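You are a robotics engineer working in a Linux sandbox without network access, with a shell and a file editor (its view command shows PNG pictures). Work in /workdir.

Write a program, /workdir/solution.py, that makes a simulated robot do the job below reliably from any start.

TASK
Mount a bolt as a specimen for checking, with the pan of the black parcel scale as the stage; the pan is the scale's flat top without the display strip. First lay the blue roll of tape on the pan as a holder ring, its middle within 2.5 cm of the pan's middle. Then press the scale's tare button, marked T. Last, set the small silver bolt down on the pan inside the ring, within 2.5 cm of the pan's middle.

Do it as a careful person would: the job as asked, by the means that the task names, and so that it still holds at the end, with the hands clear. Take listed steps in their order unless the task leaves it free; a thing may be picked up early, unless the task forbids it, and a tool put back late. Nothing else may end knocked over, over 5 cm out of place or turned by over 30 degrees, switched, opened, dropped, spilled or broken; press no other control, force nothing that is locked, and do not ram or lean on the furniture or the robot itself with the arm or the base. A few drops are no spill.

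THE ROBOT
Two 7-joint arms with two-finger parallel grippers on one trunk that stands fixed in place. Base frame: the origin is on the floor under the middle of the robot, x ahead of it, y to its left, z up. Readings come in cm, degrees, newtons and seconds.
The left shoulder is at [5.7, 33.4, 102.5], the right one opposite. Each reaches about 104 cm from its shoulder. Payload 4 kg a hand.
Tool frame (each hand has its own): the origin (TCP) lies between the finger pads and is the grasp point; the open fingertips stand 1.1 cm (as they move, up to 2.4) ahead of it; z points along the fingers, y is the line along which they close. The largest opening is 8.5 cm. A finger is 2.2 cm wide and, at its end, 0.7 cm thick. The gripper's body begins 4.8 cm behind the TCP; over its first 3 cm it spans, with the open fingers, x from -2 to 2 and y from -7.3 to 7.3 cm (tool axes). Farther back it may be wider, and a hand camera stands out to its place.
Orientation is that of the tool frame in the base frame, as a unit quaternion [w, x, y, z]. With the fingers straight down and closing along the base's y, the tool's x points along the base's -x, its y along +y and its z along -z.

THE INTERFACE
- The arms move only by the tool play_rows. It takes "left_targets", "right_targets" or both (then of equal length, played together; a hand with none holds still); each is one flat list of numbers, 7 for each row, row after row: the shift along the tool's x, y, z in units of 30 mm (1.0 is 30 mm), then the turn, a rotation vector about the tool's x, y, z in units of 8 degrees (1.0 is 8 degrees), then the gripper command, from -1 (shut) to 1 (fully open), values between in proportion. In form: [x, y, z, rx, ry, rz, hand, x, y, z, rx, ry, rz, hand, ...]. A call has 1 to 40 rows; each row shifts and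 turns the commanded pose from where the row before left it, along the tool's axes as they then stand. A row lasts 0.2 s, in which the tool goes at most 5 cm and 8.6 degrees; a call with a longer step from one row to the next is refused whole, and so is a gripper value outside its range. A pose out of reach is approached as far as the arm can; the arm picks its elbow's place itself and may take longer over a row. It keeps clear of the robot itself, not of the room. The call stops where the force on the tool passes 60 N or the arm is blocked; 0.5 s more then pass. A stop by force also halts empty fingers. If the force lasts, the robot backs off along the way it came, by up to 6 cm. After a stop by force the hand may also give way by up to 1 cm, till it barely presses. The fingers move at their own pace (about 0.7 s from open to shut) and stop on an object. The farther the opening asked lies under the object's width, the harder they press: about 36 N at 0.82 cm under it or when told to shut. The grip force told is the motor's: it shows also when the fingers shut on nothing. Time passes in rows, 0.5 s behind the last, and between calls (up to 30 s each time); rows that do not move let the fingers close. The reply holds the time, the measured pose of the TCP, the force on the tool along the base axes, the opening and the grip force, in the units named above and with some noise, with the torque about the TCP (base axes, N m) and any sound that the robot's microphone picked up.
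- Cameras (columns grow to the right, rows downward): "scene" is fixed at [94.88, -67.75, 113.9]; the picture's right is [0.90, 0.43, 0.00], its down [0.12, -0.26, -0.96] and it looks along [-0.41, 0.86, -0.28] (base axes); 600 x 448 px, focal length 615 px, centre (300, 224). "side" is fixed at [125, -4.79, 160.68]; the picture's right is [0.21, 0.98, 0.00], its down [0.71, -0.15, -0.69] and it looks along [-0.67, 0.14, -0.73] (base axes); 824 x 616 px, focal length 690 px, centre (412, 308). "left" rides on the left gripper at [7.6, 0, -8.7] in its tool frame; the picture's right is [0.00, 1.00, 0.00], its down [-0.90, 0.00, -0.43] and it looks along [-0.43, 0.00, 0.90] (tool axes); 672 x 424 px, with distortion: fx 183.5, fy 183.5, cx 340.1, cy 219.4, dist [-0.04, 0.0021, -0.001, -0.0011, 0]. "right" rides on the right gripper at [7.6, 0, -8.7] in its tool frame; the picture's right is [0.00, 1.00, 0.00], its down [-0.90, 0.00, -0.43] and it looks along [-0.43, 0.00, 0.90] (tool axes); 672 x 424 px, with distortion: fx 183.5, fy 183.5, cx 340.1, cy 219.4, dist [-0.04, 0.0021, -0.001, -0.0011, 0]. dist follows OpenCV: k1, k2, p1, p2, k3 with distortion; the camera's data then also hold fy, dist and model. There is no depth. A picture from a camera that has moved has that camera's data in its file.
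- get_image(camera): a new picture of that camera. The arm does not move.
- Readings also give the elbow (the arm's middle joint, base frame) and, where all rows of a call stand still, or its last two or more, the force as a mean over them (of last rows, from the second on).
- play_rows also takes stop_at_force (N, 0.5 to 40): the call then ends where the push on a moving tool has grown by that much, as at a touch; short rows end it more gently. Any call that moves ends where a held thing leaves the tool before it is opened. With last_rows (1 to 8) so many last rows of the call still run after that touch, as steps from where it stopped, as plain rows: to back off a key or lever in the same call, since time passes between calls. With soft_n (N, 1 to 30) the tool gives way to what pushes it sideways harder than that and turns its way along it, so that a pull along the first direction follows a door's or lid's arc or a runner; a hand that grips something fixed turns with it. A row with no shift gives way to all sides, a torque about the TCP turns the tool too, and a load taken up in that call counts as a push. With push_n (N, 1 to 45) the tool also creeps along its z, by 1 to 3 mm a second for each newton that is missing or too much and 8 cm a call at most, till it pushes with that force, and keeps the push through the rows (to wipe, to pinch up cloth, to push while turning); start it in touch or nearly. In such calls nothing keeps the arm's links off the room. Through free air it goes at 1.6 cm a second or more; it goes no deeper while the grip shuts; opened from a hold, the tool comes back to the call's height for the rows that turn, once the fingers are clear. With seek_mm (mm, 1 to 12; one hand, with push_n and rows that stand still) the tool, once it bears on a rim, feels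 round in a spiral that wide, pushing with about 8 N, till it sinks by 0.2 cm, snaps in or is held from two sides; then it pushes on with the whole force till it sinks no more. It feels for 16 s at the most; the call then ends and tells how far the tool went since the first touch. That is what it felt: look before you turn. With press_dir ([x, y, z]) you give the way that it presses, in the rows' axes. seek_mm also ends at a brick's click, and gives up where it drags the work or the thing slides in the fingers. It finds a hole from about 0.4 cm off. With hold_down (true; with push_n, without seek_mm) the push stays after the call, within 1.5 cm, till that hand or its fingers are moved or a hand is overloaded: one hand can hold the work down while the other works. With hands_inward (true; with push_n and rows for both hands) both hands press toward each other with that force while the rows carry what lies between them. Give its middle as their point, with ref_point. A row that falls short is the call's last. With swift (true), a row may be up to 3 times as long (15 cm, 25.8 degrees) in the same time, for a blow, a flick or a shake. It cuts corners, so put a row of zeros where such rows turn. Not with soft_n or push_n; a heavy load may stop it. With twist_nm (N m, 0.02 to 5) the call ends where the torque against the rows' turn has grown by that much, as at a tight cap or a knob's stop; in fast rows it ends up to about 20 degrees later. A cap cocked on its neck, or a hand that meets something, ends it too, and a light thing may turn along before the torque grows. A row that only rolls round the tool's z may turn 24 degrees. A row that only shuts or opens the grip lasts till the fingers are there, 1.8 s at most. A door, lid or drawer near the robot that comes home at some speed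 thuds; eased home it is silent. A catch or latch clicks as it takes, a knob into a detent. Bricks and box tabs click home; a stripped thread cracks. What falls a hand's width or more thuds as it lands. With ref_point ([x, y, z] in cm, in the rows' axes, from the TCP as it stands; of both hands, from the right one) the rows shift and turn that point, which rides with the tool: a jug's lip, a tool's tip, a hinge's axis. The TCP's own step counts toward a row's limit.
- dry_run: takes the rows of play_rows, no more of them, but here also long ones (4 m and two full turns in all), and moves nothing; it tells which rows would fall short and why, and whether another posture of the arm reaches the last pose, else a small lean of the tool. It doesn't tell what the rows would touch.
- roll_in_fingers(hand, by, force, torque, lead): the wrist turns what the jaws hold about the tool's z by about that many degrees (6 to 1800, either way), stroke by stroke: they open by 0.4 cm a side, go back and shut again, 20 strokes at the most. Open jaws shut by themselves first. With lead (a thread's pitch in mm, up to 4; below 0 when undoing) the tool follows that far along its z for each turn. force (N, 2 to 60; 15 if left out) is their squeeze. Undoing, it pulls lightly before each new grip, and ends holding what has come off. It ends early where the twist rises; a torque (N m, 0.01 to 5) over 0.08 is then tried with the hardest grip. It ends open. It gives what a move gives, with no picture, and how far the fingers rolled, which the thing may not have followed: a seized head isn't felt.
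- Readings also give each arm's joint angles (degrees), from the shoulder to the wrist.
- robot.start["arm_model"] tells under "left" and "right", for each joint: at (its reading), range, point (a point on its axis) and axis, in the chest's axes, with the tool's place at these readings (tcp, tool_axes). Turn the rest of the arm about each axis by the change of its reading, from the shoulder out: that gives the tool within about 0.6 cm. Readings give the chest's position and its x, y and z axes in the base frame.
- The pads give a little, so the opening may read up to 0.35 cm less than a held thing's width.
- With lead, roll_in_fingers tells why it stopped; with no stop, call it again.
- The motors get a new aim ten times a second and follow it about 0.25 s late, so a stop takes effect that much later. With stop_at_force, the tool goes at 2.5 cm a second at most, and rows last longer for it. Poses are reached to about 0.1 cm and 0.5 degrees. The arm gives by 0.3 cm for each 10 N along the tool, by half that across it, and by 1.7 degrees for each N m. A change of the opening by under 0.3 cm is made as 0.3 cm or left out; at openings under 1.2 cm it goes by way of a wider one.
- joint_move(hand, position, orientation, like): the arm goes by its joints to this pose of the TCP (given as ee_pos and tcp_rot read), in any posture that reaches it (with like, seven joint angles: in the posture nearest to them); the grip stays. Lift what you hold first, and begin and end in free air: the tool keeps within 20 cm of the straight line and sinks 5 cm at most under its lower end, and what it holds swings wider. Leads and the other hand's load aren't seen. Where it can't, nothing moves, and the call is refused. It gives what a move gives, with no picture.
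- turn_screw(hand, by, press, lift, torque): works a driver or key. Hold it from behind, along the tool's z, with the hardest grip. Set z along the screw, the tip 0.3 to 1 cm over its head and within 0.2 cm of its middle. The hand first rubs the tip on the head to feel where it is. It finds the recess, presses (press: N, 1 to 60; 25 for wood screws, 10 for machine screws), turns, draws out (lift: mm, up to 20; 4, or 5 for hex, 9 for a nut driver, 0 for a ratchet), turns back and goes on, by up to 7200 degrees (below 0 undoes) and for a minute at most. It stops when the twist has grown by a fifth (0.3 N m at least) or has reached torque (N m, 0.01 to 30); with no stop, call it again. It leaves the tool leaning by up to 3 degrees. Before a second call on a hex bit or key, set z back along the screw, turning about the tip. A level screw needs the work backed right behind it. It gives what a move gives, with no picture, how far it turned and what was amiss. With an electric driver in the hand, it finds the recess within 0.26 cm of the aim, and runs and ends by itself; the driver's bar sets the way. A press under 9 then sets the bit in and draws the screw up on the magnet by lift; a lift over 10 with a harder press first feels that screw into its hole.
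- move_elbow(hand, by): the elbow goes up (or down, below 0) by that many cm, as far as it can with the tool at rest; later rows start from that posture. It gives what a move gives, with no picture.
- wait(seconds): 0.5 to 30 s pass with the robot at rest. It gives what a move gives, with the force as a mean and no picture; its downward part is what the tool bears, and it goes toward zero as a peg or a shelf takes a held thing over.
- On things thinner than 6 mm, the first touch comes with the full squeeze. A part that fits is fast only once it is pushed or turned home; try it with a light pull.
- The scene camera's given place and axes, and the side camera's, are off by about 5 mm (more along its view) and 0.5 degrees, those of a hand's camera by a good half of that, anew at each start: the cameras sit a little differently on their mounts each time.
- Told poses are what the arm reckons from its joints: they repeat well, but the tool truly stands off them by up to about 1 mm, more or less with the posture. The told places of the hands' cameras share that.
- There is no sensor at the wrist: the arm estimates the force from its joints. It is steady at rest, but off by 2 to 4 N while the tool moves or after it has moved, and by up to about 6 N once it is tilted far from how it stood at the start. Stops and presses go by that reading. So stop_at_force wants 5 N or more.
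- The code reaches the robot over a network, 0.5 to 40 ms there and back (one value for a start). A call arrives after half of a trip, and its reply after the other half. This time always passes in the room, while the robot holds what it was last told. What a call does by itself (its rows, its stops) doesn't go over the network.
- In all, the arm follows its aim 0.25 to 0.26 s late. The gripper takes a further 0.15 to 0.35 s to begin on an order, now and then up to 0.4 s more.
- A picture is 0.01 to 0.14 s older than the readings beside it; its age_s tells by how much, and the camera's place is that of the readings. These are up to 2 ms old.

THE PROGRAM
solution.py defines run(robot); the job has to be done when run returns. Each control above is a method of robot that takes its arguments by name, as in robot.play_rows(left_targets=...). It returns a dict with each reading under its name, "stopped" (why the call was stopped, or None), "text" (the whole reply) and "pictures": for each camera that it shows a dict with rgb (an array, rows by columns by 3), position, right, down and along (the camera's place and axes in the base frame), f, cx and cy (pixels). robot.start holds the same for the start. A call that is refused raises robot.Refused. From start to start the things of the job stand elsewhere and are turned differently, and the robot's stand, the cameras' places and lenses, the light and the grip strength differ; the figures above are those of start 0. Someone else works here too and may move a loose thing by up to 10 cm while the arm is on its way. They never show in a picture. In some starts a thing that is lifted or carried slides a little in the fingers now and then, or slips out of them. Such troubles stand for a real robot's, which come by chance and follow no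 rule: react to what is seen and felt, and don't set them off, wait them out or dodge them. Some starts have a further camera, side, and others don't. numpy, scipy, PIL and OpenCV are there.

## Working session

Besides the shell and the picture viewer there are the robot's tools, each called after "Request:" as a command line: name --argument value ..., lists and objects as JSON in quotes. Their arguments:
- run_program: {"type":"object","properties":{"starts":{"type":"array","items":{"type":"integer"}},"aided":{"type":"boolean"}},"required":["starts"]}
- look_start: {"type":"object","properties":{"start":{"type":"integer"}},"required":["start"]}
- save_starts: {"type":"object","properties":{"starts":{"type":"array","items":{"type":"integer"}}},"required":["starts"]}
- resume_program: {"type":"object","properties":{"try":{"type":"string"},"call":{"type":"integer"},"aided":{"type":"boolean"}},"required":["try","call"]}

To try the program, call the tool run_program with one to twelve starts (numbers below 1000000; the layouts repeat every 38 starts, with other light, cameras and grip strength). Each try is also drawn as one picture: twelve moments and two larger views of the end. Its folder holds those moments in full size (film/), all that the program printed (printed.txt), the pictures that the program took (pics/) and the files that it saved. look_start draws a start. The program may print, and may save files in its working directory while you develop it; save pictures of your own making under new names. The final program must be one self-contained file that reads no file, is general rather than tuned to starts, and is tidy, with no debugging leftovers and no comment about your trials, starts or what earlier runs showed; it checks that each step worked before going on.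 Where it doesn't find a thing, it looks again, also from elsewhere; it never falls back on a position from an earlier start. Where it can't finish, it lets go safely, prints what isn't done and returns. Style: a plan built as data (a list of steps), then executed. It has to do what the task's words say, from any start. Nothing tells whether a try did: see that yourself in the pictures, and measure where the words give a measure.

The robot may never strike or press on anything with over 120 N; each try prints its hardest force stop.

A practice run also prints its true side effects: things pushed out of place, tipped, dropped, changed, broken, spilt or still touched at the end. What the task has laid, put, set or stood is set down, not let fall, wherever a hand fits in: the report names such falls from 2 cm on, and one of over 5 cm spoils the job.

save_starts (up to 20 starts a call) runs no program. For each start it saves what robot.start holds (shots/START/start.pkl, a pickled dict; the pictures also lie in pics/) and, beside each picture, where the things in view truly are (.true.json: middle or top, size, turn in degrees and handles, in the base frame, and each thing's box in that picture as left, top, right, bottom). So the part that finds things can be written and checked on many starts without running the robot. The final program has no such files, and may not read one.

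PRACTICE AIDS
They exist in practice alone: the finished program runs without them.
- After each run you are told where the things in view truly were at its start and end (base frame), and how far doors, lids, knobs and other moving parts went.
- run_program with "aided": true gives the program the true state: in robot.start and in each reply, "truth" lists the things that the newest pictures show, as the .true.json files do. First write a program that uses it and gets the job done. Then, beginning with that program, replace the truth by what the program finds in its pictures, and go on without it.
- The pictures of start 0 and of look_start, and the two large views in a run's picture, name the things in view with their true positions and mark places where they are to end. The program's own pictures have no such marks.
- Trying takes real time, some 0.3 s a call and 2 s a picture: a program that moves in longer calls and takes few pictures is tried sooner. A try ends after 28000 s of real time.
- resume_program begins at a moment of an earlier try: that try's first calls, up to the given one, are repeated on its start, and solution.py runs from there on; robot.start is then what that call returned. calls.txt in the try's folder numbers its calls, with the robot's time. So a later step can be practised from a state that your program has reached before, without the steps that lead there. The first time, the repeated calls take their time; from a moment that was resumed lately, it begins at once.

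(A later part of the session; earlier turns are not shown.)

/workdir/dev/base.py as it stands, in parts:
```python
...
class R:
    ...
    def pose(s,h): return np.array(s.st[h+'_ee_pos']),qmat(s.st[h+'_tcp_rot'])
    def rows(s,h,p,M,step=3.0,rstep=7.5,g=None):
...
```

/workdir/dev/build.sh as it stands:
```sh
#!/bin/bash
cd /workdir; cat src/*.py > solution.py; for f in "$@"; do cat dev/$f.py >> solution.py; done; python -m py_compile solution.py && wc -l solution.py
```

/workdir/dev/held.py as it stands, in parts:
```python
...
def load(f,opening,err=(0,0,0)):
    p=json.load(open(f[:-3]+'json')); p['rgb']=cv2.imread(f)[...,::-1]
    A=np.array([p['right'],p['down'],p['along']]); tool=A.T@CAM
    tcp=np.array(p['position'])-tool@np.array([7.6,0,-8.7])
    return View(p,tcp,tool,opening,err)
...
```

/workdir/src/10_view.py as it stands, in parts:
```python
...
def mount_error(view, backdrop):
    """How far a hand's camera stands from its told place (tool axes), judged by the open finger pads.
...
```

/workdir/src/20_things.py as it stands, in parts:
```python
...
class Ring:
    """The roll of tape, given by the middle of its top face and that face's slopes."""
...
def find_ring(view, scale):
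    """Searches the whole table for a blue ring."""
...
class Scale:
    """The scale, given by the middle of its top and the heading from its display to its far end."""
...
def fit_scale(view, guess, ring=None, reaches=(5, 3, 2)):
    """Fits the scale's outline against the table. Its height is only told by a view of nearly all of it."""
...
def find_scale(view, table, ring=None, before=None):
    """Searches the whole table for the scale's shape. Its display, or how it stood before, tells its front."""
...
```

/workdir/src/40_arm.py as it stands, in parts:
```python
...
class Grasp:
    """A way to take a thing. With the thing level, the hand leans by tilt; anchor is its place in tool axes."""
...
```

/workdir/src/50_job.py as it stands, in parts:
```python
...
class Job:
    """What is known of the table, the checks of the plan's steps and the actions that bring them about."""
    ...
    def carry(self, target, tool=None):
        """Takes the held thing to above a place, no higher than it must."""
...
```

Request:
run_program --starts '[190,191,192,193,194,195,196,197,198,199,200,201]'

```text
start 190: the program ran to its end; ended at 77 s after 50 calls; force stops 0; side effects: none; picture: runs/021_start190/film.png
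truly, at the start (base frame, cm): masking tape middle [75.0, 18.0, 81.2], turned -90.0 degrees; parcel scale pan top [81.8, -2.0, 81.8], turned -90.0 degrees; parcel scale tare button middle [71.4, -7.5, 81.9], slid to -0.0 (shut 0.0, open 0.2); bolt middle [75.0, -19.0, 81.0], turned -90.0 degrees
truly, at the end (base frame, cm): masking tape middle [81.9, -1.9, 83.0], turned -106.0 degrees; parcel scale pan top [81.8, -2.0, 81.8], turned -90.0 degrees; parcel scale tare button middle [71.4, -7.5, 81.9], slid to -0.0 (shut 0.0, open 0.2); bolt middle [81.9, -1.9, 82.8], turned -81.0 degrees
truly, parts that move: parcel scale tare button slides from 0 (shut) to 2 (open) mm: -0 at the start, -0 to 0.7 on the way, -0 at the end; navy box lid turns from 0 (shut) to 150 (open) degrees: -0 at the start, -0 to -0 on the way, -0 at the end
Done: the ring is 0.3 cm and the bolt 0.4 cm from the middle of the tared pan.

start 191: the program ran to its end; ended at 67 s after 42 calls; force stops 0; side effects: none; picture: runs/021_start191/film.png
truly, at the start (base frame, cm): masking tape middle [70.0, 28.0, 81.2], turned -90.0 degrees; parcel scale pan top [76.8, 8.0, 81.8], turned -90.0 degrees; parcel scale tare button middle [66.4, 2.5, 81.9], slid to -0.0 (shut 0.0, open 0.2); bolt middle [70.0, -9.0, 81.0], turned -90.0 degrees; parcel scale middle [75.0, 8.0, 80.9], turned -90.0 degrees; packing slip middle [88.5, -9.5, 80.0], turned -87.0 degrees; ink pad middle [93.0, -23.5, 80.8], turned -90.0 degrees
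truly, at the end (base frame, cm): masking tape middle [76.7, 8.1, 83.0], turned -101.0 degrees; parcel scale pan top [76.8, 8.0, 81.8], turned -90.0 degrees; parcel scale tare button middle [66.4, 2.5, 81.9], slid to -0.0 (shut 0.0, open 0.2); bolt middle [76.7, 8.2, 82.8], turned -89.0 degrees; parcel scale middle [75.0, 8.0, 80.9], turned -90.0 degrees
truly, parts that move: parcel scale tare button slides from 0 (shut) to 2 (open) mm: -0 at the start, -0 to 1.3 on the way, -0 at the end; navy box lid turns from 0 (shut) to 150 (open) degrees: -0 at the start, -0 to -0 on the way, -0 at the end
Done: the ring is 0.1 cm and the bolt 0.1 cm from the middle of the tared pan.

start 192: the program ran to its end; ended at 72 s after 43 calls; force stops 0; side effects: none; picture: runs/021_start192/film.png
truly, at the start (base frame, cm): masking tape middle [75.0, 18.0, 81.2], turned -90.0 degrees; parcel scale pan top [81.8, -2.0, 81.8], turned -90.0 degrees; parcel scale tare button middle [71.4, -7.5, 81.9], slid to -0.0 (shut 0.0, open 0.2); bolt middle [75.0, -19.0, 81.0], turned -90.0 degrees
truly, at the end (base frame, cm): masking tape middle [81.8, -2.0, 83.0], turned -102.0 degrees; parcel scale pan top [81.8, -2.0, 81.8], turned -90.0 degrees; parcel scale tare button middle [71.4, -7.5, 81.9], slid to -0.0 (shut 0.0, open 0.2); bolt middle [81.8, -2.0, 82.8], turned -90.0 degrees
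truly, parts that move: parcel scale tare button slides from 0 (shut) to 2 (open) mm: -0 at the start, -0 to 1.6 on the way, -0 at the end; navy box lid turns from 0 (shut) to 150 (open) degrees: -0 at the start, -0 to -0 on the way, -0 at the end
Done: the ring is 0.1 cm and the bolt 0.2 cm from the middle of the tared pan.

start 193: the program ran to its end; ended at 72 s after 43 calls; force stops 0; side effects: none; picture: runs/021_start193/film.png
truly, at the start (base frame, cm): masking tape middle [70.0, 18.0, 81.2], turned -90.0 degrees; parcel scale pan top [76.8, -2.0, 81.8], turned -90.0 degrees; parcel scale tare button middle [66.4, -7.5, 81.9], slid to -0.0 (shut 0.0, open 0.2); bolt middle [70.0, -19.0, 81.0], turned -90.0 degrees; parcel scale middle [75.0, -2.0, 80.9], turned -90.0 degrees; packing slip middle [88.5, -19.5, 80.0], turned -87.0 degrees
truly, at the end (base frame, cm): masking tape middle [76.9, -1.6, 83.0], turned -104.0 degrees; parcel scale pan top [76.8, -2.0, 81.8], turned -90.0 degrees; parcel scale tare button middle [66.4, -7.5, 81.9], slid to -0.0 (shut 0.0, open 0.2); bolt middle [76.8, -1.8, 82.8], turned -87.0 degrees
truly, parts that move: parcel scale tare button slides from 0 (shut) to 2 (open) mm: -0 at the start, -0 to 1.6 on the way, -0 at the end; navy box lid turns from 0 (shut) to 150 (open) degrees: -0 at the start, -0 to -0 on the way, -0 at the end
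Done: the ring is 0.8 cm and the bolt 0.4 cm from the middle of the tared pan.

start 194: the program ran to its end; ended at 70 s after 44 calls; force stops 0; side effects: none; picture: runs/021_start194/film.png
truly, at the start (base frame, cm): masking tape middle [60.0, 13.0, 81.2], turned -90.0 degrees; parcel scale pan top [66.8, -7.0, 81.8], turned -90.0 degrees; parcel scale tare button middle [56.4, -12.5, 81.9], slid to -0.0 (shut 0.0, open 0.2); bolt middle [60.0, -24.0, 81.0], turned -90.0 degrees; parcel scale middle [65.0, -7.0, 80.9], turned -90.0 degrees; packing slip middle [78.5, -24.5, 80.0], turned -87.0 degrees; ink pad middle [83.0, -38.5, 80.8], turned -90.0 degrees; marker pen middle [86.5, -24.5, 80.9], turned -82.0 degrees
truly, at the end (base frame, cm): masking tape middle [66.6, -7.2, 83.0], turned -102.0 degrees; parcel scale pan top [66.8, -7.0, 81.8], turned -90.0 degrees; parcel scale tare button middle [56.4, -12.5, 81.9], slid to -0.0 (shut 0.0, open 0.2); bolt middle [66.7, -7.1, 82.8], turned -92.0 degrees; parcel scale middle [65.0, -7.0, 80.9], turned -90.0 degrees; navy box lid middle [79.9, 28.2, 83.9], turned to -0.0 degrees (shut 0.0, open 150.0); packing slip middle [78.5, -24.5, 80.0], turned -87.0 degrees; navy box middle [80.1, 28.2, 82.0], turned -88.0 degrees; nut middle [80.0, 40.7, 80.4], turned -133.0 degrees; nut middle [80.1, 42.0, 80.9], turned 167.0 degrees; ink pad middle [83.0, -38.5, 80.8], turned -90.0 degrees; nut middle [81.0, 40.3, 80.4], turned -52.0 degrees; nut middle [80.9, 41.4, 80.4], turned -109.0 degrees; nut middle [80.4, 44.9, 80.9], turned 11.0 degrees; paint brush middle [82.6, 40.1, 83.2], turned -165.0 degrees; nut middle [82.1, 40.4, 80.4], turned 92.0 degrees
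truly, parts that move: parcel scale tare button slides from 0 (shut) to 2 (open) mm: -0 at the start, -0 to 1 on the way, -0 at the end; navy box lid turns from 0 (shut) to 150 (open) degrees: -0 at the start, -0 to -0 on the way, -0 at the end
Done: the ring is 0.2 cm and the bolt 0.1 cm from the middle of the tared pan.

start 195: the program ran to its end; ended at 70 s after 43 calls; force stops 0; side effects: none; picture: runs/021_start195/film.png
truly, at the start (base frame, cm): masking tape middle [65.0, 23.0, 81.2], turned -90.0 degrees; parcel scale pan top [71.8, 3.0, 81.8], turned -90.0 degrees; parcel scale tare button middle [61.4, -2.5, 81.9], slid to -0.0 (shut 0.0, open 0.2); bolt middle [65.0, -14.0, 81.0], turned -90.0 degrees; parcel scale middle [70.0, 3.0, 80.9], turned -90.0 degrees; cardboard offcut middle [82.5, 15.0, 80.1], turned -80.0 degrees; navy box lid middle [84.9, 38.2, 83.9], turned to -0.0 degrees (shut 0.0, open 150.0)
truly, at the end (base frame, cm): masking tape middle [71.8, 3.0, 83.0], turned -104.0 degrees; parcel scale pan top [71.8, 3.0, 81.8], turned -90.0 degrees; parcel scale tare button middle [61.4, -2.5, 81.9], slid to -0.0 (shut 0.0, open 0.2); bolt middle [71.9, 3.1, 82.8], turned -80.0 degrees; parcel scale middle [70.0, 3.0, 80.9], turned -90.0 degrees; navy box lid middle [84.9, 38.2, 83.9], turned to -0.0 degrees (shut 0.0, open 150.0)
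truly, parts that move: parcel scale tare button slides from 0 (shut) to 2 (open) mm: -0 at the start, -0 to 1.2 on the way, -0 at the end; navy box lid turns from 0 (shut) to 150 (open) degrees: -0 at the start, -0 to -0 on the way, -0 at the end
Done: the ring is 0.2 cm and the bolt 0.3 cm from the middle of the tared pan.

start 196: the program ran to its end; ended at 81 s after 54 calls; force stops 0; side effects: none; picture: runs/021_start196/film.png
truly, at the start (base frame, cm): masking tape middle [65.0, 23.0, 81.2], turned -90.0 degrees; parcel scale pan top [71.8, 3.0, 81.8], turned -90.0 degrees; parcel scale tare button middle [61.4, -2.5, 81.9], slid to -0.0 (shut 0.0, open 0.2); bolt middle [65.0, -14.0, 81.0], turned -90.0 degrees; parcel scale middle [70.0, 3.0, 80.9], turned -90.0 degrees; cardboard offcut middle [82.5, 15.0, 80.1], turned -80.0 degrees; navy box lid middle [84.9, 38.2, 83.9], turned to -0.0 degrees (shut 0.0, open 150.0)
truly, at the end (base frame, cm): masking tape middle [71.9, 1.8, 83.0], turned -102.0 degrees; parcel scale pan top [71.8, 1.7, 81.8], turned -88.0 degrees; parcel scale tare button middle [61.6, -4.1, 81.9], slid to -0.0 (shut 0.0, open 0.2); bolt middle [71.7, 1.7, 82.8], turned -86.0 degrees; parcel scale middle [70.0, 1.7, 80.9], turned -88.0 degrees; navy box lid middle [84.9, 38.2, 83.9], turned to -0.0 degrees (shut 0.0, open 150.0); cardboard offcut middle [82.5, 15.0, 80.1], turned -80.0 degrees
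truly, parts that move: parcel scale tare button slides from 0 (shut) to 2 (open) mm: -0 at the start, -0 to 1.1 on the way, -0 at the end; navy box lid turns from 0 (shut) to 150 (open) degrees: -0 at the start, -0 to -0 on the way, -0 at the end
lay ring: stopped in row 10 (left hand): the held thing left the tool
Done: the ring is 0.3 cm and the bolt 0.1 cm from the middle of the tared pan.

start 197: the program ran to its end; ended at 74 s after 49 calls; force stops 0; side effects: none; picture: runs/021_start197/film.png
truly, at the start (base frame, cm): masking tape middle [60.0, 18.0, 81.2], turned -90.0 degrees; parcel scale pan top [66.8, -2.0, 81.8], turned -90.0 degrees; parcel scale tare button middle [56.4, -7.5, 81.9], slid to -0.0 (shut 0.0, open 0.2); bolt middle [60.0, -19.0, 81.0], turned -90.0 degrees; parcel scale middle [65.0, -2.0, 80.9], turned -90.0 degrees; cardboard offcut middle [77.5, 10.0, 80.1], turned -80.0 degrees; navy box lid middle [79.9, 33.2, 83.9], turned to -0.0 degrees (shut 0.0, open 150.0); navy box middle [80.1, 33.2, 82.0], turned -88.0 degrees; cardboard offcut middle [83.6, 9.8, 80.1], turned 15.0 degrees; packing slip middle [78.5, -19.5, 80.0], turned -87.0 degrees; ink pad middle [83.0, -33.5, 80.8], turned -90.0 degrees; small zip bag middle [89.2, 31.7, 81.0], its own corners [[86.7, 26.8, 81.0], [92.6, 27.4, 81.1], [91.7, 36.3, 81.0], [85.8, 35.8, 80.9]], 100% lying open
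truly, at the end (base frame, cm): masking tape middle [66.8, -1.8, 83.0], turned -96.0 degrees; parcel scale pan top [66.8, -2.0, 81.8], turned -90.0 degrees; parcel scale tare button middle [56.4, -7.5, 81.9], slid to -0.0 (shut 0.0, open 0.2); bolt middle [66.7, -1.9, 82.8], turned -82.0 degrees; navy box lid middle [79.9, 33.2, 83.9], turned to -0.0 degrees (shut 0.0, open 150.0); navy box middle [80.1, 33.2, 82.0], turned -88.0 degrees; parcel scale middle [65.0, -2.0, 80.9], turned -90.0 degrees; packing slip middle [78.5, -19.5, 80.0], turned -87.0 degrees; ink pad middle [83.0, -33.5, 80.8], turned -90.0 degrees; cardboard offcut middle [77.5, 10.0, 80.1], turned -80.0 degrees
truly, parts that move: parcel scale tare button slides from 0 (shut) to 2 (open) mm: -0 at the start, -0 to 1.2 on the way, -0 at the end; navy box lid turns from 0 (shut) to 150 (open) degrees: -0 at the start, -0 to -0 on the way, -0 at the end
Done: the ring is 0.6 cm and the bolt 0.2 cm from the middle of the tared pan.

start 198: the program ran to its end; ended at 91 s after 63 calls; force stops 0; side effects: none; picture: runs/021_start198/film.png
truly, at the start (base frame, cm): masking tape middle [65.0, 13.0, 81.2], turned -90.0 degrees; parcel scale pan top [71.8, -7.0, 81.8], turned -90.0 degrees; parcel scale tare button middle [61.4, -12.5, 81.9], slid to -0.0 (shut 0.0, open 0.2); bolt middle [65.0, -24.0, 81.0], turned -90.0 degrees; parcel scale middle [70.0, -7.0, 80.9], turned -90.0 degrees
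truly, at the end (base frame, cm): masking tape middle [71.9, -7.0, 83.0], turned -102.0 degrees; parcel scale pan top [71.8, -7.0, 81.8], turned -90.0 degrees; parcel scale tare button middle [61.4, -12.5, 81.9], slid to -0.0 (shut 0.0, open 0.2); bolt middle [71.9, -7.0, 82.8], turned -79.0 degrees; parcel scale middle [70.0, -7.0, 80.9], turned -90.0 degrees; navy box lid middle [84.9, 28.2, 83.9], turned to -0.0 degrees (shut 0.0, open 150.0); packing slip middle [83.5, -24.5, 80.0], turned -87.0 degrees; navy box middle [85.1, 28.2, 82.0], turned -88.0 degrees
truly, parts that move: parcel scale tare button slides from 0 (shut) to 2 (open) mm: -0 at the start, -0 to 1.1 on the way, -0 at the end; navy box lid turns from 0 (shut) to 150 (open) degrees: -0 at the start, -0 to -0 on the way, -0 at the end
press tare: the scale or the ring has been moved
Done: the ring is 0.1 cm and the bolt 0.3 cm from the middle of the tared pan.

start 199: the program ran to its end; ended at 68 s after 43 calls; force stops 0; side effects: none; picture: runs/021_start199/film.png
truly, at the start (base frame, cm): masking tape middle [65.0, 18.0, 81.2], turned -90.0 degrees; parcel scale pan top [71.8, -2.0, 81.8], turned -90.0 degrees; parcel scale tare button middle [61.4, -7.5, 81.9], slid to -0.0 (shut 0.0, open 0.2); bolt middle [65.0, -19.0, 81.0], turned -90.0 degrees; parcel scale middle [70.0, -2.0, 80.9], turned -90.0 degrees; packing slip middle [83.5, -19.5, 80.0], turned -87.0 degrees; navy box lid middle [84.9, 33.2, 83.9], turned to -0.0 degrees (shut 0.0, open 150.0); cardboard offcut middle [82.5, 10.0, 80.1], turned -80.0 degrees; ink pad middle [88.0, -33.5, 80.8], turned -90.0 degrees; navy box middle [85.1, 33.2, 82.0], turned -88.0 degrees
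truly, at the end (base frame, cm): masking tape middle [71.8, -2.0, 83.0], turned -103.0 degrees; parcel scale pan top [71.8, -2.0, 81.8], turned -90.0 degrees; parcel scale tare button middle [61.4, -7.5, 81.9], slid to -0.0 (shut 0.0, open 0.2); bolt middle [71.8, -2.0, 82.8], turned -86.0 degrees; navy box lid middle [84.9, 33.2, 83.9], turned to -0.0 degrees (shut 0.0, open 150.0); parcel scale middle [70.0, -2.0, 80.9], turned -90.0 degrees; navy box middle [85.1, 33.2, 82.0], turned -88.0 degrees; packing slip middle [83.5, -19.5, 80.0], turned -87.0 degrees
truly, parts that move: parcel scale tare button slides from 0 (shut) to 2 (open) mm: -0 at the start, -0 to 1.6 on the way, -0 at the end; navy box lid turns from 0 (shut) to 150 (open) degrees: -0 at the start, -0 to -0 on the way, -0 at the end
Done: the ring is 0.0 cm and the bolt 0.1 cm from the middle of the tared pan.

start 200: the program ran to its end; ended at 69 s after 43 calls; force stops 0; side effects: none; picture: runs/021_start200/film.png
truly, at the start (base frame, cm): masking tape middle [70.0, 23.0, 81.2], turned -90.0 degrees; parcel scale pan top [76.8, 3.0, 81.8], turned -90.0 degrees; parcel scale tare button middle [66.4, -2.5, 81.9], slid to -0.0 (shut 0.0, open 0.2); bolt middle [70.0, -14.0, 81.0], turned -90.0 degrees
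truly, at the end (base frame, cm): masking tape middle [76.7, 3.1, 83.0], turned -104.0 degrees; parcel scale pan top [76.8, 3.0, 81.8], turned -90.0 degrees; parcel scale tare button middle [66.4, -2.5, 81.9], slid to -0.0 (shut 0.0, open 0.2); bolt middle [76.9, 3.0, 82.8], turned -81.0 degrees; parcel scale middle [75.0, 3.0, 80.9], turned -90.0 degrees
truly, parts that move: parcel scale tare button slides from 0 (shut) to 2 (open) mm: -0 at the start, -0 to 1.5 on the way, -0 at the end; navy box lid turns from 0 (shut) to 150 (open) degrees: -0 at the start, -0 to -0 on the way, -0 at the end
Done: the ring is 0.0 cm and the bolt 0.2 cm from the middle of the tared pan.

start 201: the program ran to its end; ended at 68 s after 43 calls; force stops 0; side effects: none; picture: runs/021_start201/film.png
truly, at the start (base frame, cm): masking tape middle [70.0, 13.0, 81.2], turned -90.0 degrees; parcel scale pan top [76.8, -7.0, 81.8], turned -90.0 degrees; parcel scale tare button middle [66.4, -12.5, 81.9], slid to -0.0 (shut 0.0, open 0.2); bolt middle [70.0, -24.0, 81.0], turned -90.0 degrees; parcel scale middle [75.0, -7.0, 80.9], turned -90.0 degrees
truly, at the end (base frame, cm): masking tape middle [76.9, -7.1, 83.0], turned -102.0 degrees; parcel scale pan top [76.8, -7.0, 81.8], turned -90.0 degrees; parcel scale tare button middle [66.4, -12.5, 81.9], slid to -0.0 (shut 0.0, open 0.2); bolt middle [76.9, -7.0, 82.8], turned -78.0 degrees; parcel scale middle [75.0, -7.0, 80.9], turned -90.0 degrees
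truly, parts that move: parcel scale tare button slides from 0 (shut) to 2 (open) mm: -0 at the start, -0 to 1.1 on the way, -0 at the end; navy box lid turns from 0 (shut) to 150 (open) degrees: -0 at the start, -0 to -0 on the way, -0 at the end
Done: the ring is 0.6 cm and the bolt 0.2 cm from the middle of the tared pan.
```

```bash
cd /workdir && cat runs/021_start196/calls.txt | head -32 | tr '\n' ';'; python - <<'E'
import sys; sys.path.insert(0,'/workdir/dev')
from held import *
r='runs/021_start196/pics/'
fs=sorted(f for f in glob.glob(r+'*_left.png'))[4:10]
print(fs)
v=load(r+'005_left.png',8.52); err=mount_error(v,v.rgb[...,0])
for f in fs:
    v=load(f,8.52 ,err); 
    if v.tcp[2]<88: v=load(f,3.0,err)
    s=fit_scale(v,Scale(np.array([70,2.3,81.8]),1.0),None,(10,6,3,2,2)) or find_scale(v,80.)
    rg=s and find_ring(v,s)
    print(f[-12:],v.tcp,s and (s.top,round(s.yaw,1)),rg and (rg.place,round(rg.lean)))
ims=[cv2.imread(f) for f in fs]
cv2.imwrite('v/a.png',np.vstack([np.hstack(ims[i:i+2]) for i in (0,2,4)]))
E
```

```text
1 9.1 s joint_move;2 17.3 s joint_move;3 17.3 s get_image;4 17.4 s get_image;5 19.9 s play_rows;6 19.9 s get_image;7 21.6 s play_rows;8 21.6 s get_image;9 23.7 s play_rows;10 25.5 s play_rows;11 26.4 s play_rows;12 26.4 s get_image;13 29.0 s play_rows;14 30.1 s play_rows;15 30.9 s play_rows;16 32.7 s play_rows;17 32.7 s get_image;18 34.4 s play_rows;19 34.4 s get_image;20 36.3 s play_rows;21 37.6 s play_rows;22 39.0 s play_rows;23 39.0 s get_image;24 41.7 s play_rows;25 41.7 s get_image;26 44.9 s play_rows;27 46.0 s play_rows;28 47.1 s play_rows;29 48.9 s play_rows;30 48.9 s get_image;31 49.9 s play_rows;32 49.9 s get_image;['runs/021_start196/pics/015_left.png', 'runs/021_start196/pics/021_left.png', 'runs/021_start196/pics/024_left.png',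 'runs/021_start196/pics/028_left.png', 'runs/021_start196/pics/031_left.png', 'runs/021_start196/pics/037_left.png']
015_left.png [65.52 27.54 85.01] None None
021_left.png [57.28 17.07 91.75] (array([70.01,  1.61, 81.82]), np.float64(2.2)) (array([68.3 , 15.64, 80.02]), 0)
024_left.png [69.07 20.23 86.51] (array([70.13,  1.67, 82.02]), np.float64(2.2)) (array([68.38, 15.65, 80.22]), 0)
028_left.png [69.26 20.18 87.56] (array([70.13,  1.66, 81.97]), np.float64(2.2)) (array([68.45, 15.64, 84.15]), 1)
031_left.png [73.51  6.15 87.72] (array([70.11,  1.56, 81.81]), np.float64(2.1)) (array([71.92,  1.79, 84.35]), 1)
037_left.png [61.39  6.68 91.54] (array([69.97,  1.62, 81.86]), np.float64(2.1)) (array([71.85,  1.73, 81.86]), 0)
```

View /workdir/v/a.png

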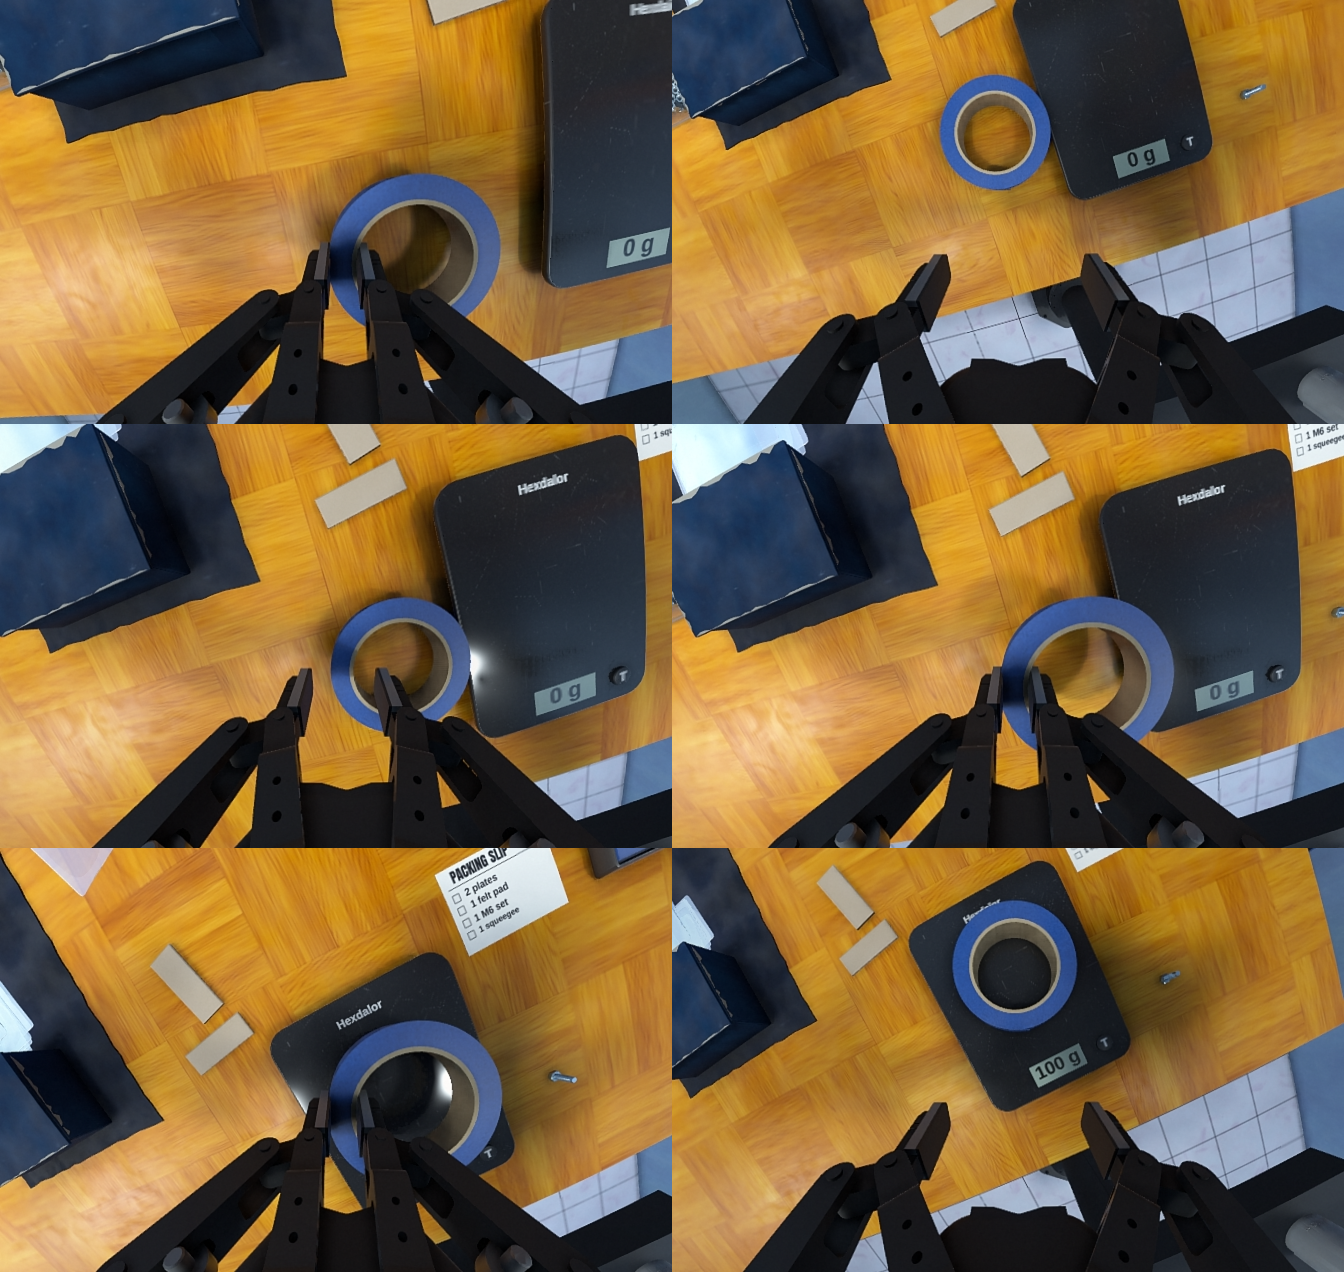

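```bash
cd /workdir && cat > dev/probe.py <<'E'


class _Stop(Exception): pass
def run(robot):
    job=Job(robot); arm=job.arms[0]; job.arm=arm; arm.asked=0
    job.table_heights=[80.0]; job.scale=Scale(np.array([70.,3,81.8]),0.0)
    ring=Ring(np.array([65.,23,84.0]),np.zeros(2)); job.ring=ring; job.held=ring
    p=arm.pose
    job.grasp=Grasp(arm,p,15,4.3,(1.3,3.0),p.tool.T@(ring.place-p.tcp))
    play=arm.play
    def show():
        o=robot.get_image(camera='left'); robot.get_image(camera='scene')
        print(arm.reading['time_s'],arm.pose.tcp,arm.opening,(arm.reading['stopped'] or '')[:40],[(t['name'][:7],t.get('centre'),t.get('tilt')) for t in o.get('truth',[]) if t['name'] in('masking tape','parcel scale')])
    def part(rows,**k):
        print(len(rows))
        i=0
        for n in CUTS:
            play(rows[i:n]); i=n; show()
            if arm.reading['stopped']: break
        raise _Stop
    arm.play=part
    with suppress(_Stop): job.carry(job.scale.pan)
CUTS=(6,7,8,9,10)
E
dev/build.sh probe
```

```text
1238 solution.py
```

Request:
resume_program --try "021_start196" --call 12 --aided true

```text
start 196: the program ran to its end; ended at 29 s after 9 calls; force stops 0; side effects: masking tape was let fall 2 cm into its place; picture: runs/022_start196/film.png
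truly, at the start (base frame, cm): masking tape middle [65.0, 23.0, 81.2], turned -90.0 degrees; parcel scale pan top [71.8, 3.0, 81.8], turned -90.0 degrees; parcel scale tare button middle [61.4, -2.5, 81.9], slid to -0.0 (shut 0.0, open 0.2); bolt middle [65.0, -14.0, 81.0], turned -90.0 degrees; parcel scale middle [70.0, 3.0, 80.9], turned -90.0 degrees; cardboard offcut middle [82.5, 15.0, 80.1], turned -80.0 degrees; navy box lid middle [84.9, 38.2, 83.9], turned to -0.0 degrees (shut 0.0, open 150.0)
truly, at the end (base frame, cm): masking tape middle [68.1, 17.5, 81.2], turned -93.0 degrees; parcel scale pan top [71.8, 3.0, 81.8], turned -90.0 degrees; parcel scale tare button middle [61.4, -2.5, 81.9], slid to -0.0 (shut 0.0, open 0.2); bolt middle [65.0, -14.0, 81.0], turned -90.0 degrees; cardboard offcut middle [82.5, 15.0, 80.1], turned -80.0 degrees; parcel scale middle [70.0, 3.0, 80.9], turned -90.0 degrees; cardboard offcut middle [88.6, 14.8, 80.1], turned 15.0 degrees; navy box lid middle [84.9, 38.2, 83.9], turned to -0.0 degrees (shut 0.0, open 150.0); navy box middle [85.1, 38.2, 82.0], turned -88.0 degrees; small zip bag middle [94.2, 36.7, 81.0], its own corners [[91.7, 31.8, 81.0], [97.6, 32.4, 81.1], [96.8, 41.3, 81.0], [90.8, 40.8, 80.9]], 100% lying open; small zip bag middle [94.2, 37.4, 80.7], its own corners [[91.5, 32.5, 80.7], [97.5, 33.0, 80.8], [96.9, 41.9, 80.8], [90.9, 41.5, 80.7]], 100% lying open; small zip bag middle [94.2, 38.0, 80.5], its own corners [[90.9, 33.6, 80.5], [96.9, 33.2, 80.6], [97.5, 42.2, 80.5], [91.5, 42.6, 80.5]], 100% lying open; small zip bag middle [94.2, 38.7, 80.4], its own corners [[91.6, 33.8, 80.3], [97.6, 34.3, 80.3], [96.8, 43.3, 80.4], [90.9, 42.8, 80.4]], 100% lying open; small zip bag middle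 [95.5, 36.7, 80.4], its own corners [[93.1, 31.8, 80.3], [99.0, 32.5, 80.4], [98.0, 41.4, 80.4], [92.0, 40.7, 80.4]], 100% lying open; small zip bag middle [94.2, 39.4, 80.2], its own corners [[91.2, 34.7, 80.2], [97.2, 34.7, 80.2], [97.2, 43.7, 80.3], [91.2, 43.7, 80.3]], 100% lying open; small zip bag middle [95.5, 37.4, 80.3], its own corners [[93.2, 32.4, 80.2], [99.1, 33.2, 80.3], [97.9, 42.1, 80.3], [91.9, 41.3, 80.3]], 100% lying open
truly, parts that move: parcel scale tare button slides from 0 (shut) to 2 (open) mm: -0 at the start, -0 to -0 on the way, -0 at the end; navy box lid turns from 0 (shut) to 150 (open) degrees: -0 at the start, -0 to -0 on the way, -0 at the end
18
28.1 [67.34 22.9  86.92] 1.79  [('masking', [66.6, 18.3, 84.6], 0), ('parcel ', [70.0, 3.0, 80.9], 0)]
28.9 [67.59 22.22 87.62] 1.89  [('masking', [67.7, 18.1, 81.8], 6), ('parcel ', [70.0, 3.0, 80.9], 0)]
29.4 [67.76 21.81 87.7 ] 0.0 stopped in row 1 (left hand): the held t [('masking', [68.1, 17.5, 81.2], 0), ('parcel ', [70.0, 3.0, 80.9], 0)]
```

```bash
cd /workdir && dev/build.sh
```

```text
1215 solution.py
```

Request:
run_program --starts '[202,203,204,205,206,207,208,209,210,211,212,213]'

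```text
start 202: the program ran to its end; ended at 71 s after 43 calls; force stops 0; side effects: none; picture: runs/023_start202/film.png
truly, at the start (base frame, cm): masking tape middle [70.0, 18.0, 81.2], turned -90.0 degrees; parcel scale pan top [76.8, -2.0, 81.8], turned -90.0 degrees; parcel scale tare button middle [66.4, -7.5, 81.9], slid to -0.0 (shut 0.0, open 0.2); bolt middle [70.0, -19.0, 81.0], turned -90.0 degrees; parcel scale middle [75.0, -2.0, 80.9], turned -90.0 degrees
truly, at the end (base frame, cm): masking tape middle [76.8, -1.9, 83.0], turned -101.0 degrees; parcel scale pan top [76.8, -2.0, 81.8], turned -90.0 degrees; parcel scale tare button middle [66.4, -7.5, 81.9], slid to -0.0 (shut 0.0, open 0.2); bolt middle [76.8, -2.0, 82.8], turned -86.0 degrees
truly, parts that move: parcel scale tare button slides from 0 (shut) to 2 (open) mm: -0 at the start, -0 to 0.9 on the way, -0 at the end; navy box lid turns from 0 (shut) to 150 (open) degrees: -0 at the start, -0 to -0 on the way, -0 at the end
Done: the ring is 0.1 cm and the bolt 0.3 cm from the middle of the tared pan.

start 203: the program ran to its end; ended at 72 s after 43 calls; force stops 0; side effects: none; picture: runs/023_start203/film.png
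truly, at the start (base frame, cm): masking tape middle [65.0, 18.0, 81.2], turned -90.0 degrees; parcel scale pan top [71.8, -2.0, 81.8], turned -90.0 degrees; parcel scale tare button middle [61.4, -7.5, 81.9], slid to -0.0 (shut 0.0, open 0.2); bolt middle [65.0, -19.0, 81.0], turned -90.0 degrees; parcel scale middle [70.0, -2.0, 80.9], turned -90.0 degrees; cardboard offcut middle [82.5, 10.0, 80.1], turned -80.0 degrees; navy box lid middle [84.9, 33.2, 83.9], turned to -0.0 degrees (shut 0.0, open 150.0); navy box middle [85.1, 33.2, 82.0], turned -88.0 degrees
truly, at the end (base frame, cm): masking tape middle [71.9, -2.0, 83.0], turned -102.0 degrees; parcel scale pan top [71.8, -2.0, 81.8], turned -90.0 degrees; parcel scale tare button middle [61.4, -7.5, 81.9], slid to -0.0 (shut 0.0, open 0.2); bolt middle [72.0, -1.9, 82.8], turned -86.0 degrees; navy box lid middle [84.9, 33.2, 83.9], turned to -0.0 degrees (shut 0.0, open 150.0); parcel scale middle [70.0, -2.0, 80.9], turned -90.0 degrees; navy box middle [85.1, 33.2, 82.0], turned -88.0 degrees; packing slip middle [83.5, -19.5, 80.0], turned -87.0 degrees
truly, parts that move: parcel scale tare button slides from 0 (shut) to 2 (open) mm: -0 at the start, -0 to 0.9 on the way, -0 at the end; navy box lid turns from 0 (shut) to 150 (open) degrees: -0 at the start, -0 to -0 on the way, -0 at the end
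Done: the ring is 0.1 cm and the bolt 0.5 cm from the middle of the tared pan.

start 204: the program ran to its end; ended at 72 s after 46 calls; force stops 0; side effects: none; picture: runs/023_start204/film.png
truly, at the start (base frame, cm): masking tape middle [65.0, 18.0, 81.2], turned -90.0 degrees; parcel scale pan top [71.8, -2.0, 81.8], turned -90.0 degrees; parcel scale tare button middle [61.4, -7.5, 81.9], slid to -0.0 (shut 0.0, open 0.2); bolt middle [65.0, -19.0, 81.0], turned -90.0 degrees; parcel scale middle [70.0, -2.0, 80.9], turned -90.0 degrees; navy box lid middle [84.9, 33.2, 83.9], turned to -0.0 degrees (shut 0.0, open 150.0); cardboard offcut middle [82.5, 10.0, 80.1], turned -80.0 degrees; navy box middle [85.1, 33.2, 82.0], turned -88.0 degrees
truly, at the end (base frame, cm): masking tape middle [71.9, -1.9, 83.0], turned -103.0 degrees; parcel scale pan top [71.8, -2.0, 81.8], turned -90.0 degrees; parcel scale tare button middle [61.4, -7.5, 81.9], slid to -0.0 (shut 0.0, open 0.2); bolt middle [71.9, -1.9, 82.8], turned -84.0 degrees; navy box lid middle [84.9, 33.2, 83.9], turned to -0.0 degrees (shut 0.0, open 150.0); parcel scale middle [70.0, -2.0, 80.9], turned -90.0 degrees; navy box middle [85.1, 33.2, 82.0], turned -88.0 degrees; packing slip middle [83.5, -19.5, 80.0], turned -87.0 degrees
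truly, parts that move: parcel scale tare button slides from 0 (shut) to 2 (open) mm: -0 at the start, -0 to 1.1 on the way, -0 at the end; navy box lid turns from 0 (shut) to 150 (open) degrees: -0 at the start, -0 to -0 on the way, -0 at the end
Done: the ring is 0.4 cm and the bolt 0.3 cm from the middle of the tared pan.

start 205: the program ran to its end; ended at 71 s after 43 calls; force stops 0; side effects: none; picture: runs/023_start205/film.png
truly, at the start (base frame, cm): masking tape middle [60.0, 28.0, 81.2], turned -90.0 degrees; parcel scale pan top [66.8, 8.0, 81.8], turned -90.0 degrees; parcel scale tare button middle [56.4, 2.5, 81.9], slid to -0.0 (shut 0.0, open 0.2); bolt middle [60.0, -9.0, 81.0], turned -90.0 degrees; parcel scale middle [65.0, 8.0, 80.9], turned -90.0 degrees; cardboard offcut middle [77.5, 20.0, 80.1], turned -80.0 degrees; navy box lid middle [79.9, 43.2, 83.9], turned to -0.0 degrees (shut 0.0, open 150.0); cardboard offcut middle [83.6, 19.8, 80.1], turned 15.0 degrees; navy box middle [80.1, 43.2, 82.0], turned -88.0 degrees
truly, at the end (base frame, cm): masking tape middle [66.9, 8.1, 83.0], turned -107.0 degrees; parcel scale pan top [66.8, 8.0, 81.8], turned -90.0 degrees; parcel scale tare button middle [56.4, 2.5, 81.9], slid to -0.0 (shut 0.0, open 0.2); bolt middle [66.9, 8.0, 82.8], turned -76.0 degrees; parcel scale middle [65.0, 8.0, 80.9], turned -90.0 degrees; cardboard offcut middle [77.5, 20.0, 80.1], turned -80.0 degrees; navy box lid middle [79.9, 43.2, 83.9], turned to -0.0 degrees (shut 0.0, open 150.0); ink pad middle [83.0, -23.5, 80.8], turned -90.0 degrees; navy box middle [80.1, 43.2, 82.0], turned -88.0 degrees; packing slip middle [78.5, -9.5, 80.0], turned -87.0 degrees; cardboard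 offcut middle [83.6, 19.8, 80.1], turned 15.0 degrees
truly, parts that move: parcel scale tare button slides from 0 (shut) to 2 (open) mm: -0 at the start, -0 to 1.6 on the way, -0 at the end; navy box lid turns from 0 (shut) to 150 (open) degrees: -0 at the start, -0 to -0 on the way, -0 at the end
Done: the ring is 0.1 cm and the bolt 0.4 cm from the middle of the tared pan.

start 206: the program ran to its end; ended at 76 s after 49 calls; force stops 0; side effects: none; picture: runs/023_start206/film.png
truly, at the start (base frame, cm): masking tape middle [70.0, 18.0, 81.2], turned -90.0 degrees; parcel scale pan top [76.8, -2.0, 81.8], turned -90.0 degrees; parcel scale tare button middle [66.4, -7.5, 81.9], slid to -0.0 (shut 0.0, open 0.2); bolt middle [70.0, -19.0, 81.0], turned -90.0 degrees
truly, at the end (base frame, cm): masking tape middle [76.9, -2.0, 83.0], turned -113.0 degrees; parcel scale pan top [76.8, -2.0, 81.8], turned -90.0 degrees; parcel scale tare button middle [66.4, -7.5, 81.9], slid to -0.0 (shut 0.0, open 0.2); bolt middle [76.8, -1.9, 82.8], turned -93.0 degrees
truly, parts that move: parcel scale tare button slides from 0 (shut) to 2 (open) mm: -0 at the start, -0 to 1.4 on the way, -0 at the end; navy box lid turns from 0 (shut) to 150 (open) degrees: -0 at the start, -0 to -0 on the way, -0 at the end
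Done: the ring is 0.4 cm and the bolt 0.2 cm from the middle of the tared pan.

start 207: the program ran to its end; ended at 70 s after 43 calls; force stops 0; side effects: none; picture: runs/023_start207/film.png
truly, at the start (base frame, cm): masking tape middle [75.0, 8.0, 81.2], turned -90.0 degrees; parcel scale pan top [81.8, -12.0, 81.8], turned -90.0 degrees; parcel scale tare button middle [71.4, -17.5, 81.9], slid to -0.0 (shut 0.0, open 0.2); bolt middle [75.0, -29.0, 81.0], turned -90.0 degrees
truly, at the end (base frame, cm): masking tape middle [81.8, -11.9, 83.0], turned -106.0 degrees; parcel scale pan top [81.8, -12.0, 81.8], turned -90.0 degrees; parcel scale tare button middle [71.4, -17.5, 81.9], slid to -0.0 (shut 0.0, open 0.2); bolt middle [81.9, -11.9, 82.8], turned -78.0 degrees; parcel scale middle [80.0, -12.0, 80.9], turned -90.0 degrees
truly, parts that move: parcel scale tare button slides from 0 (shut) to 2 (open) mm: -0 at the start, -0 to 0.9 on the way, -0 at the end; navy box lid turns from 0 (shut) to 150 (open) degrees: -0 at the start, -0 to -0 on the way, -0 at the end
Done: the ring is 0.1 cm and the bolt 0.3 cm from the middle of the tared pan.

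start 208: the program ran to its end; ended at 78 s after 50 calls; force stops 0; side effects: none; picture: runs/023_start208/film.png
truly, at the start (base frame, cm): masking tape middle [75.0, 23.0, 81.2], turned -90.0 degrees; parcel scale pan top [81.8, 3.0, 81.8], turned -90.0 degrees; parcel scale tare button middle [71.4, -2.5, 81.9], slid to -0.0 (shut 0.0, open 0.2); bolt middle [75.0, -14.0, 81.0], turned -90.0 degrees; parcel scale middle [80.0, 3.0, 80.9], turned -90.0 degrees
truly, at the end (base frame, cm): masking tape middle [81.9, 3.1, 83.0], turned -108.0 degrees; parcel scale pan top [81.8, 3.0, 81.8], turned -90.0 degrees; parcel scale tare button middle [71.4, -2.5, 81.9], slid to -0.0 (shut 0.0, open 0.2); bolt middle [82.0, 3.1, 82.8], turned -84.0 degrees
truly, parts that move: parcel scale tare button slides from 0 (shut) to 2 (open) mm: -0 at the start, -0 to 1.3 on the way, -0 at the end; navy box lid turns from 0 (shut) to 150 (open) degrees: -0 at the start, -0 to -0 on the way, -0 at the end
Done: the ring is 0.2 cm and the bolt 0.4 cm from the middle of the tared pan.

start 209: the program ran to its end; ended at 71 s after 43 calls; force stops 0; side effects: none; picture: runs/023_start209/film.png
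truly, at the start (base frame, cm): masking tape middle [65.0, 28.0, 81.2], turned -90.0 degrees; parcel scale pan top [71.8, 8.0, 81.8], turned -90.0 degrees; parcel scale tare button middle [61.4, 2.5, 81.9], slid to -0.0 (shut 0.0, open 0.2); bolt middle [65.0, -9.0, 81.0], turned -90.0 degrees; parcel scale middle [70.0, 8.0, 80.9], turned -90.0 degrees
truly, at the end (base frame, cm): masking tape middle [71.9, 8.0, 83.0], turned -103.0 degrees; parcel scale pan top [71.8, 8.0, 81.8], turned -90.0 degrees; parcel scale tare button middle [61.4, 2.5, 81.9], slid to -0.0 (shut 0.0, open 0.2); bolt middle [72.0, 8.1, 82.8], turned -80.0 degrees; parcel scale middle [70.0, 8.0, 80.9], turned -90.0 degrees; cardboard offcut middle [82.5, 20.0, 80.1], turned -80.0 degrees; navy box lid middle [84.9, 43.2, 83.9], turned to -0.0 degrees (shut 0.0, open 150.0)
truly, parts that move: parcel scale tare button slides from 0 (shut) to 2 (open) mm: -0 at the start, -0 to 1 on the way, -0 at the end; navy box lid turns from 0 (shut) to 150 (open) degrees: -0 at the start, -0 to -0 on the way, -0 at the end
Done: the ring is 0.1 cm and the bolt 0.3 cm from the middle of the tared pan.

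start 210: the program ran to its end; ended at 70 s after 43 calls; force stops 0; side effects: none; picture: runs/023_start210/film.png
truly, at the start (base frame, cm): masking tape middle [75.0, 18.0, 81.2], turned -90.0 degrees; parcel scale pan top [81.8, -2.0, 81.8], turned -90.0 degrees; parcel scale tare button middle [71.4, -7.5, 81.9], slid to -0.0 (shut 0.0, open 0.2); bolt middle [75.0, -19.0, 81.0], turned -90.0 degrees
truly, at the end (base frame, cm): masking tape middle [81.9, -1.9, 83.0], turned -102.0 degrees; parcel scale pan top [81.8, -2.0, 81.8], turned -90.0 degrees; parcel scale tare button middle [71.4, -7.5, 81.9], slid to -0.0 (shut 0.0, open 0.2); bolt middle [81.9, -2.0, 82.8], turned -93.0 degrees
truly, parts that move: parcel scale tare button slides from 0 (shut) to 2 (open) mm: -0 at the start, -0 to 1.2 on the way, -0 at the end; navy box lid turns from 0 (shut) to 150 (open) degrees: -0 at the start, -0 to -0 on the way, -0 at the end
Done: the ring is 0.3 cm and the bolt 0.2 cm from the middle of the tared pan.

start 211: the program ran to its end; ended at 69 s after 43 calls; force stops 0; side effects: none; picture: runs/023_start211/film.png
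truly, at the start (base frame, cm): masking tape middle [65.0, 8.0, 81.2], turned -90.0 degrees; parcel scale pan top [71.8, -12.0, 81.8], turned -90.0 degrees; parcel scale tare button middle [61.4, -17.5, 81.9], slid to -0.0 (shut 0.0, open 0.2); bolt middle [65.0, -29.0, 81.0], turned -90.0 degrees; parcel scale middle [70.0, -12.0, 80.9], turned -90.0 degrees; cardboard offcut middle [82.5, 0.0, 80.1], turned -80.0 degrees; navy box lid middle [84.9, 23.2, 83.9], turned to -0.0 degrees (shut 0.0, open 150.0); packing slip middle [83.5, -29.5, 80.0], turned -87.0 degrees; navy box middle [85.1, 23.2, 82.0], turned -88.0 degrees
truly, at the end (base frame, cm): masking tape middle [71.8, -12.1, 83.0], turned -108.0 degrees; parcel scale pan top [71.8, -12.0, 81.8], turned -90.0 degrees; parcel scale tare button middle [61.4, -17.5, 81.9], slid to -0.0 (shut 0.0, open 0.2); bolt middle [72.0, -12.0, 82.8], turned -78.0 degrees; parcel scale middle [70.0, -12.0, 80.9], turned -90.0 degrees; navy box lid middle [84.9, 23.2, 83.9], turned to -0.0 degrees (shut 0.0, open 150.0); packing slip middle [83.5, -29.5, 80.0], turned -87.0 degrees; navy box middle [85.1, 23.2, 82.0], turned -88.0 degrees
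truly, parts that move: parcel scale tare button slides from 0 (shut) to 2 (open) mm: -0 at the start, -0 to 1.2 on the way, -0 at the end; navy box lid turns from 0 (shut) to 150 (open) degrees: -0 at the start, -0 to -0 on the way, -0 at the end
Done: the ring is 0.0 cm and the bolt 0.4 cm from the middle of the tared pan.

start 212: the program ran to its end; ended at 69 s after 42 calls; force stops 0; side effects: none; picture: runs/023_start212/film.png
truly, at the start (base frame, cm): masking tape middle [80.0, 28.0, 81.2], turned -90.0 degrees; parcel scale pan top [86.8, 8.0, 81.8], turned -90.0 degrees; parcel scale tare button middle [76.4, 2.5, 81.9], slid to -0.0 (shut 0.0, open 0.2); bolt middle [80.0, -9.0, 81.0], turned -90.0 degrees
truly, at the end (base frame, cm): masking tape middle [86.8, 8.2, 83.0], turned -103.0 degrees; parcel scale pan top [86.8, 8.0, 81.8], turned -90.0 degrees; parcel scale tare button middle [76.4, 2.5, 81.9], slid to -0.0 (shut 0.0, open 0.2); bolt middle [86.8, 8.0, 82.8], turned -81.0 degrees
truly, parts that move: parcel scale tare button slides from 0 (shut) to 2 (open) mm: -0 at the start, -0 to 0.7 on the way, -0 at the end; navy box lid turns from 0 (shut) to 150 (open) degrees: -0 at the start, -0 to -0 on the way, -0 at the end
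Done: the ring is 0.3 cm and the bolt 0.3 cm from the middle of the tared pan.

start 213: the program ran to its end; ended at 92 s after 63 calls; force stops 0; side effects: none; picture: runs/023_start213/film.png
truly, at the start (base frame, cm): masking tape middle [65.0, 28.0, 81.2], turned -90.0 degrees; parcel scale pan top [71.8, 8.0, 81.8], turned -90.0 degrees; parcel scale tare button middle [61.4, 2.5, 81.9], slid to -0.0 (shut 0.0, open 0.2); bolt middle [65.0, -9.0, 81.0], turned -90.0 degrees; parcel scale middle [70.0, 8.0, 80.9], turned -90.0 degrees; cardboard offcut middle [82.5, 20.0, 80.1], turned -80.0 degrees; navy box lid middle [84.9, 43.2, 83.9], turned to -0.0 degrees (shut 0.0, open 150.0)
truly, at the end (base frame, cm): masking tape middle [71.9, 8.0, 83.0], turned -105.0 degrees; parcel scale pan top [71.8, 8.0, 81.8], turned -90.0 degrees; parcel scale tare button middle [61.4, 2.5, 81.9], slid to -0.0 (shut 0.0, open 0.2); bolt middle [72.0, 7.9, 82.8], turned -80.0 degrees; parcel scale middle [70.0, 8.0, 80.9], turned -90.0 degrees; cardboard offcut middle [82.5, 20.0, 80.1], turned -80.0 degrees; navy box lid middle [84.9, 43.2, 83.9], turned to -0.0 degrees (shut 0.0, open 150.0)
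truly, parts that move: parcel scale tare button slides from 0 (shut) to 2 (open) mm: -0 at the start, -0 to 1.4 on the way, -0 at the end; navy box lid turns from 0 (shut) to 150 (open) degrees: -0 at the start, -0 to -0 on the way, -0 at the end
press tare: the scale or the ring has been moved
Done: the ring is 0.2 cm and the bolt 0.4 cm from the middle of the tared pan.
```

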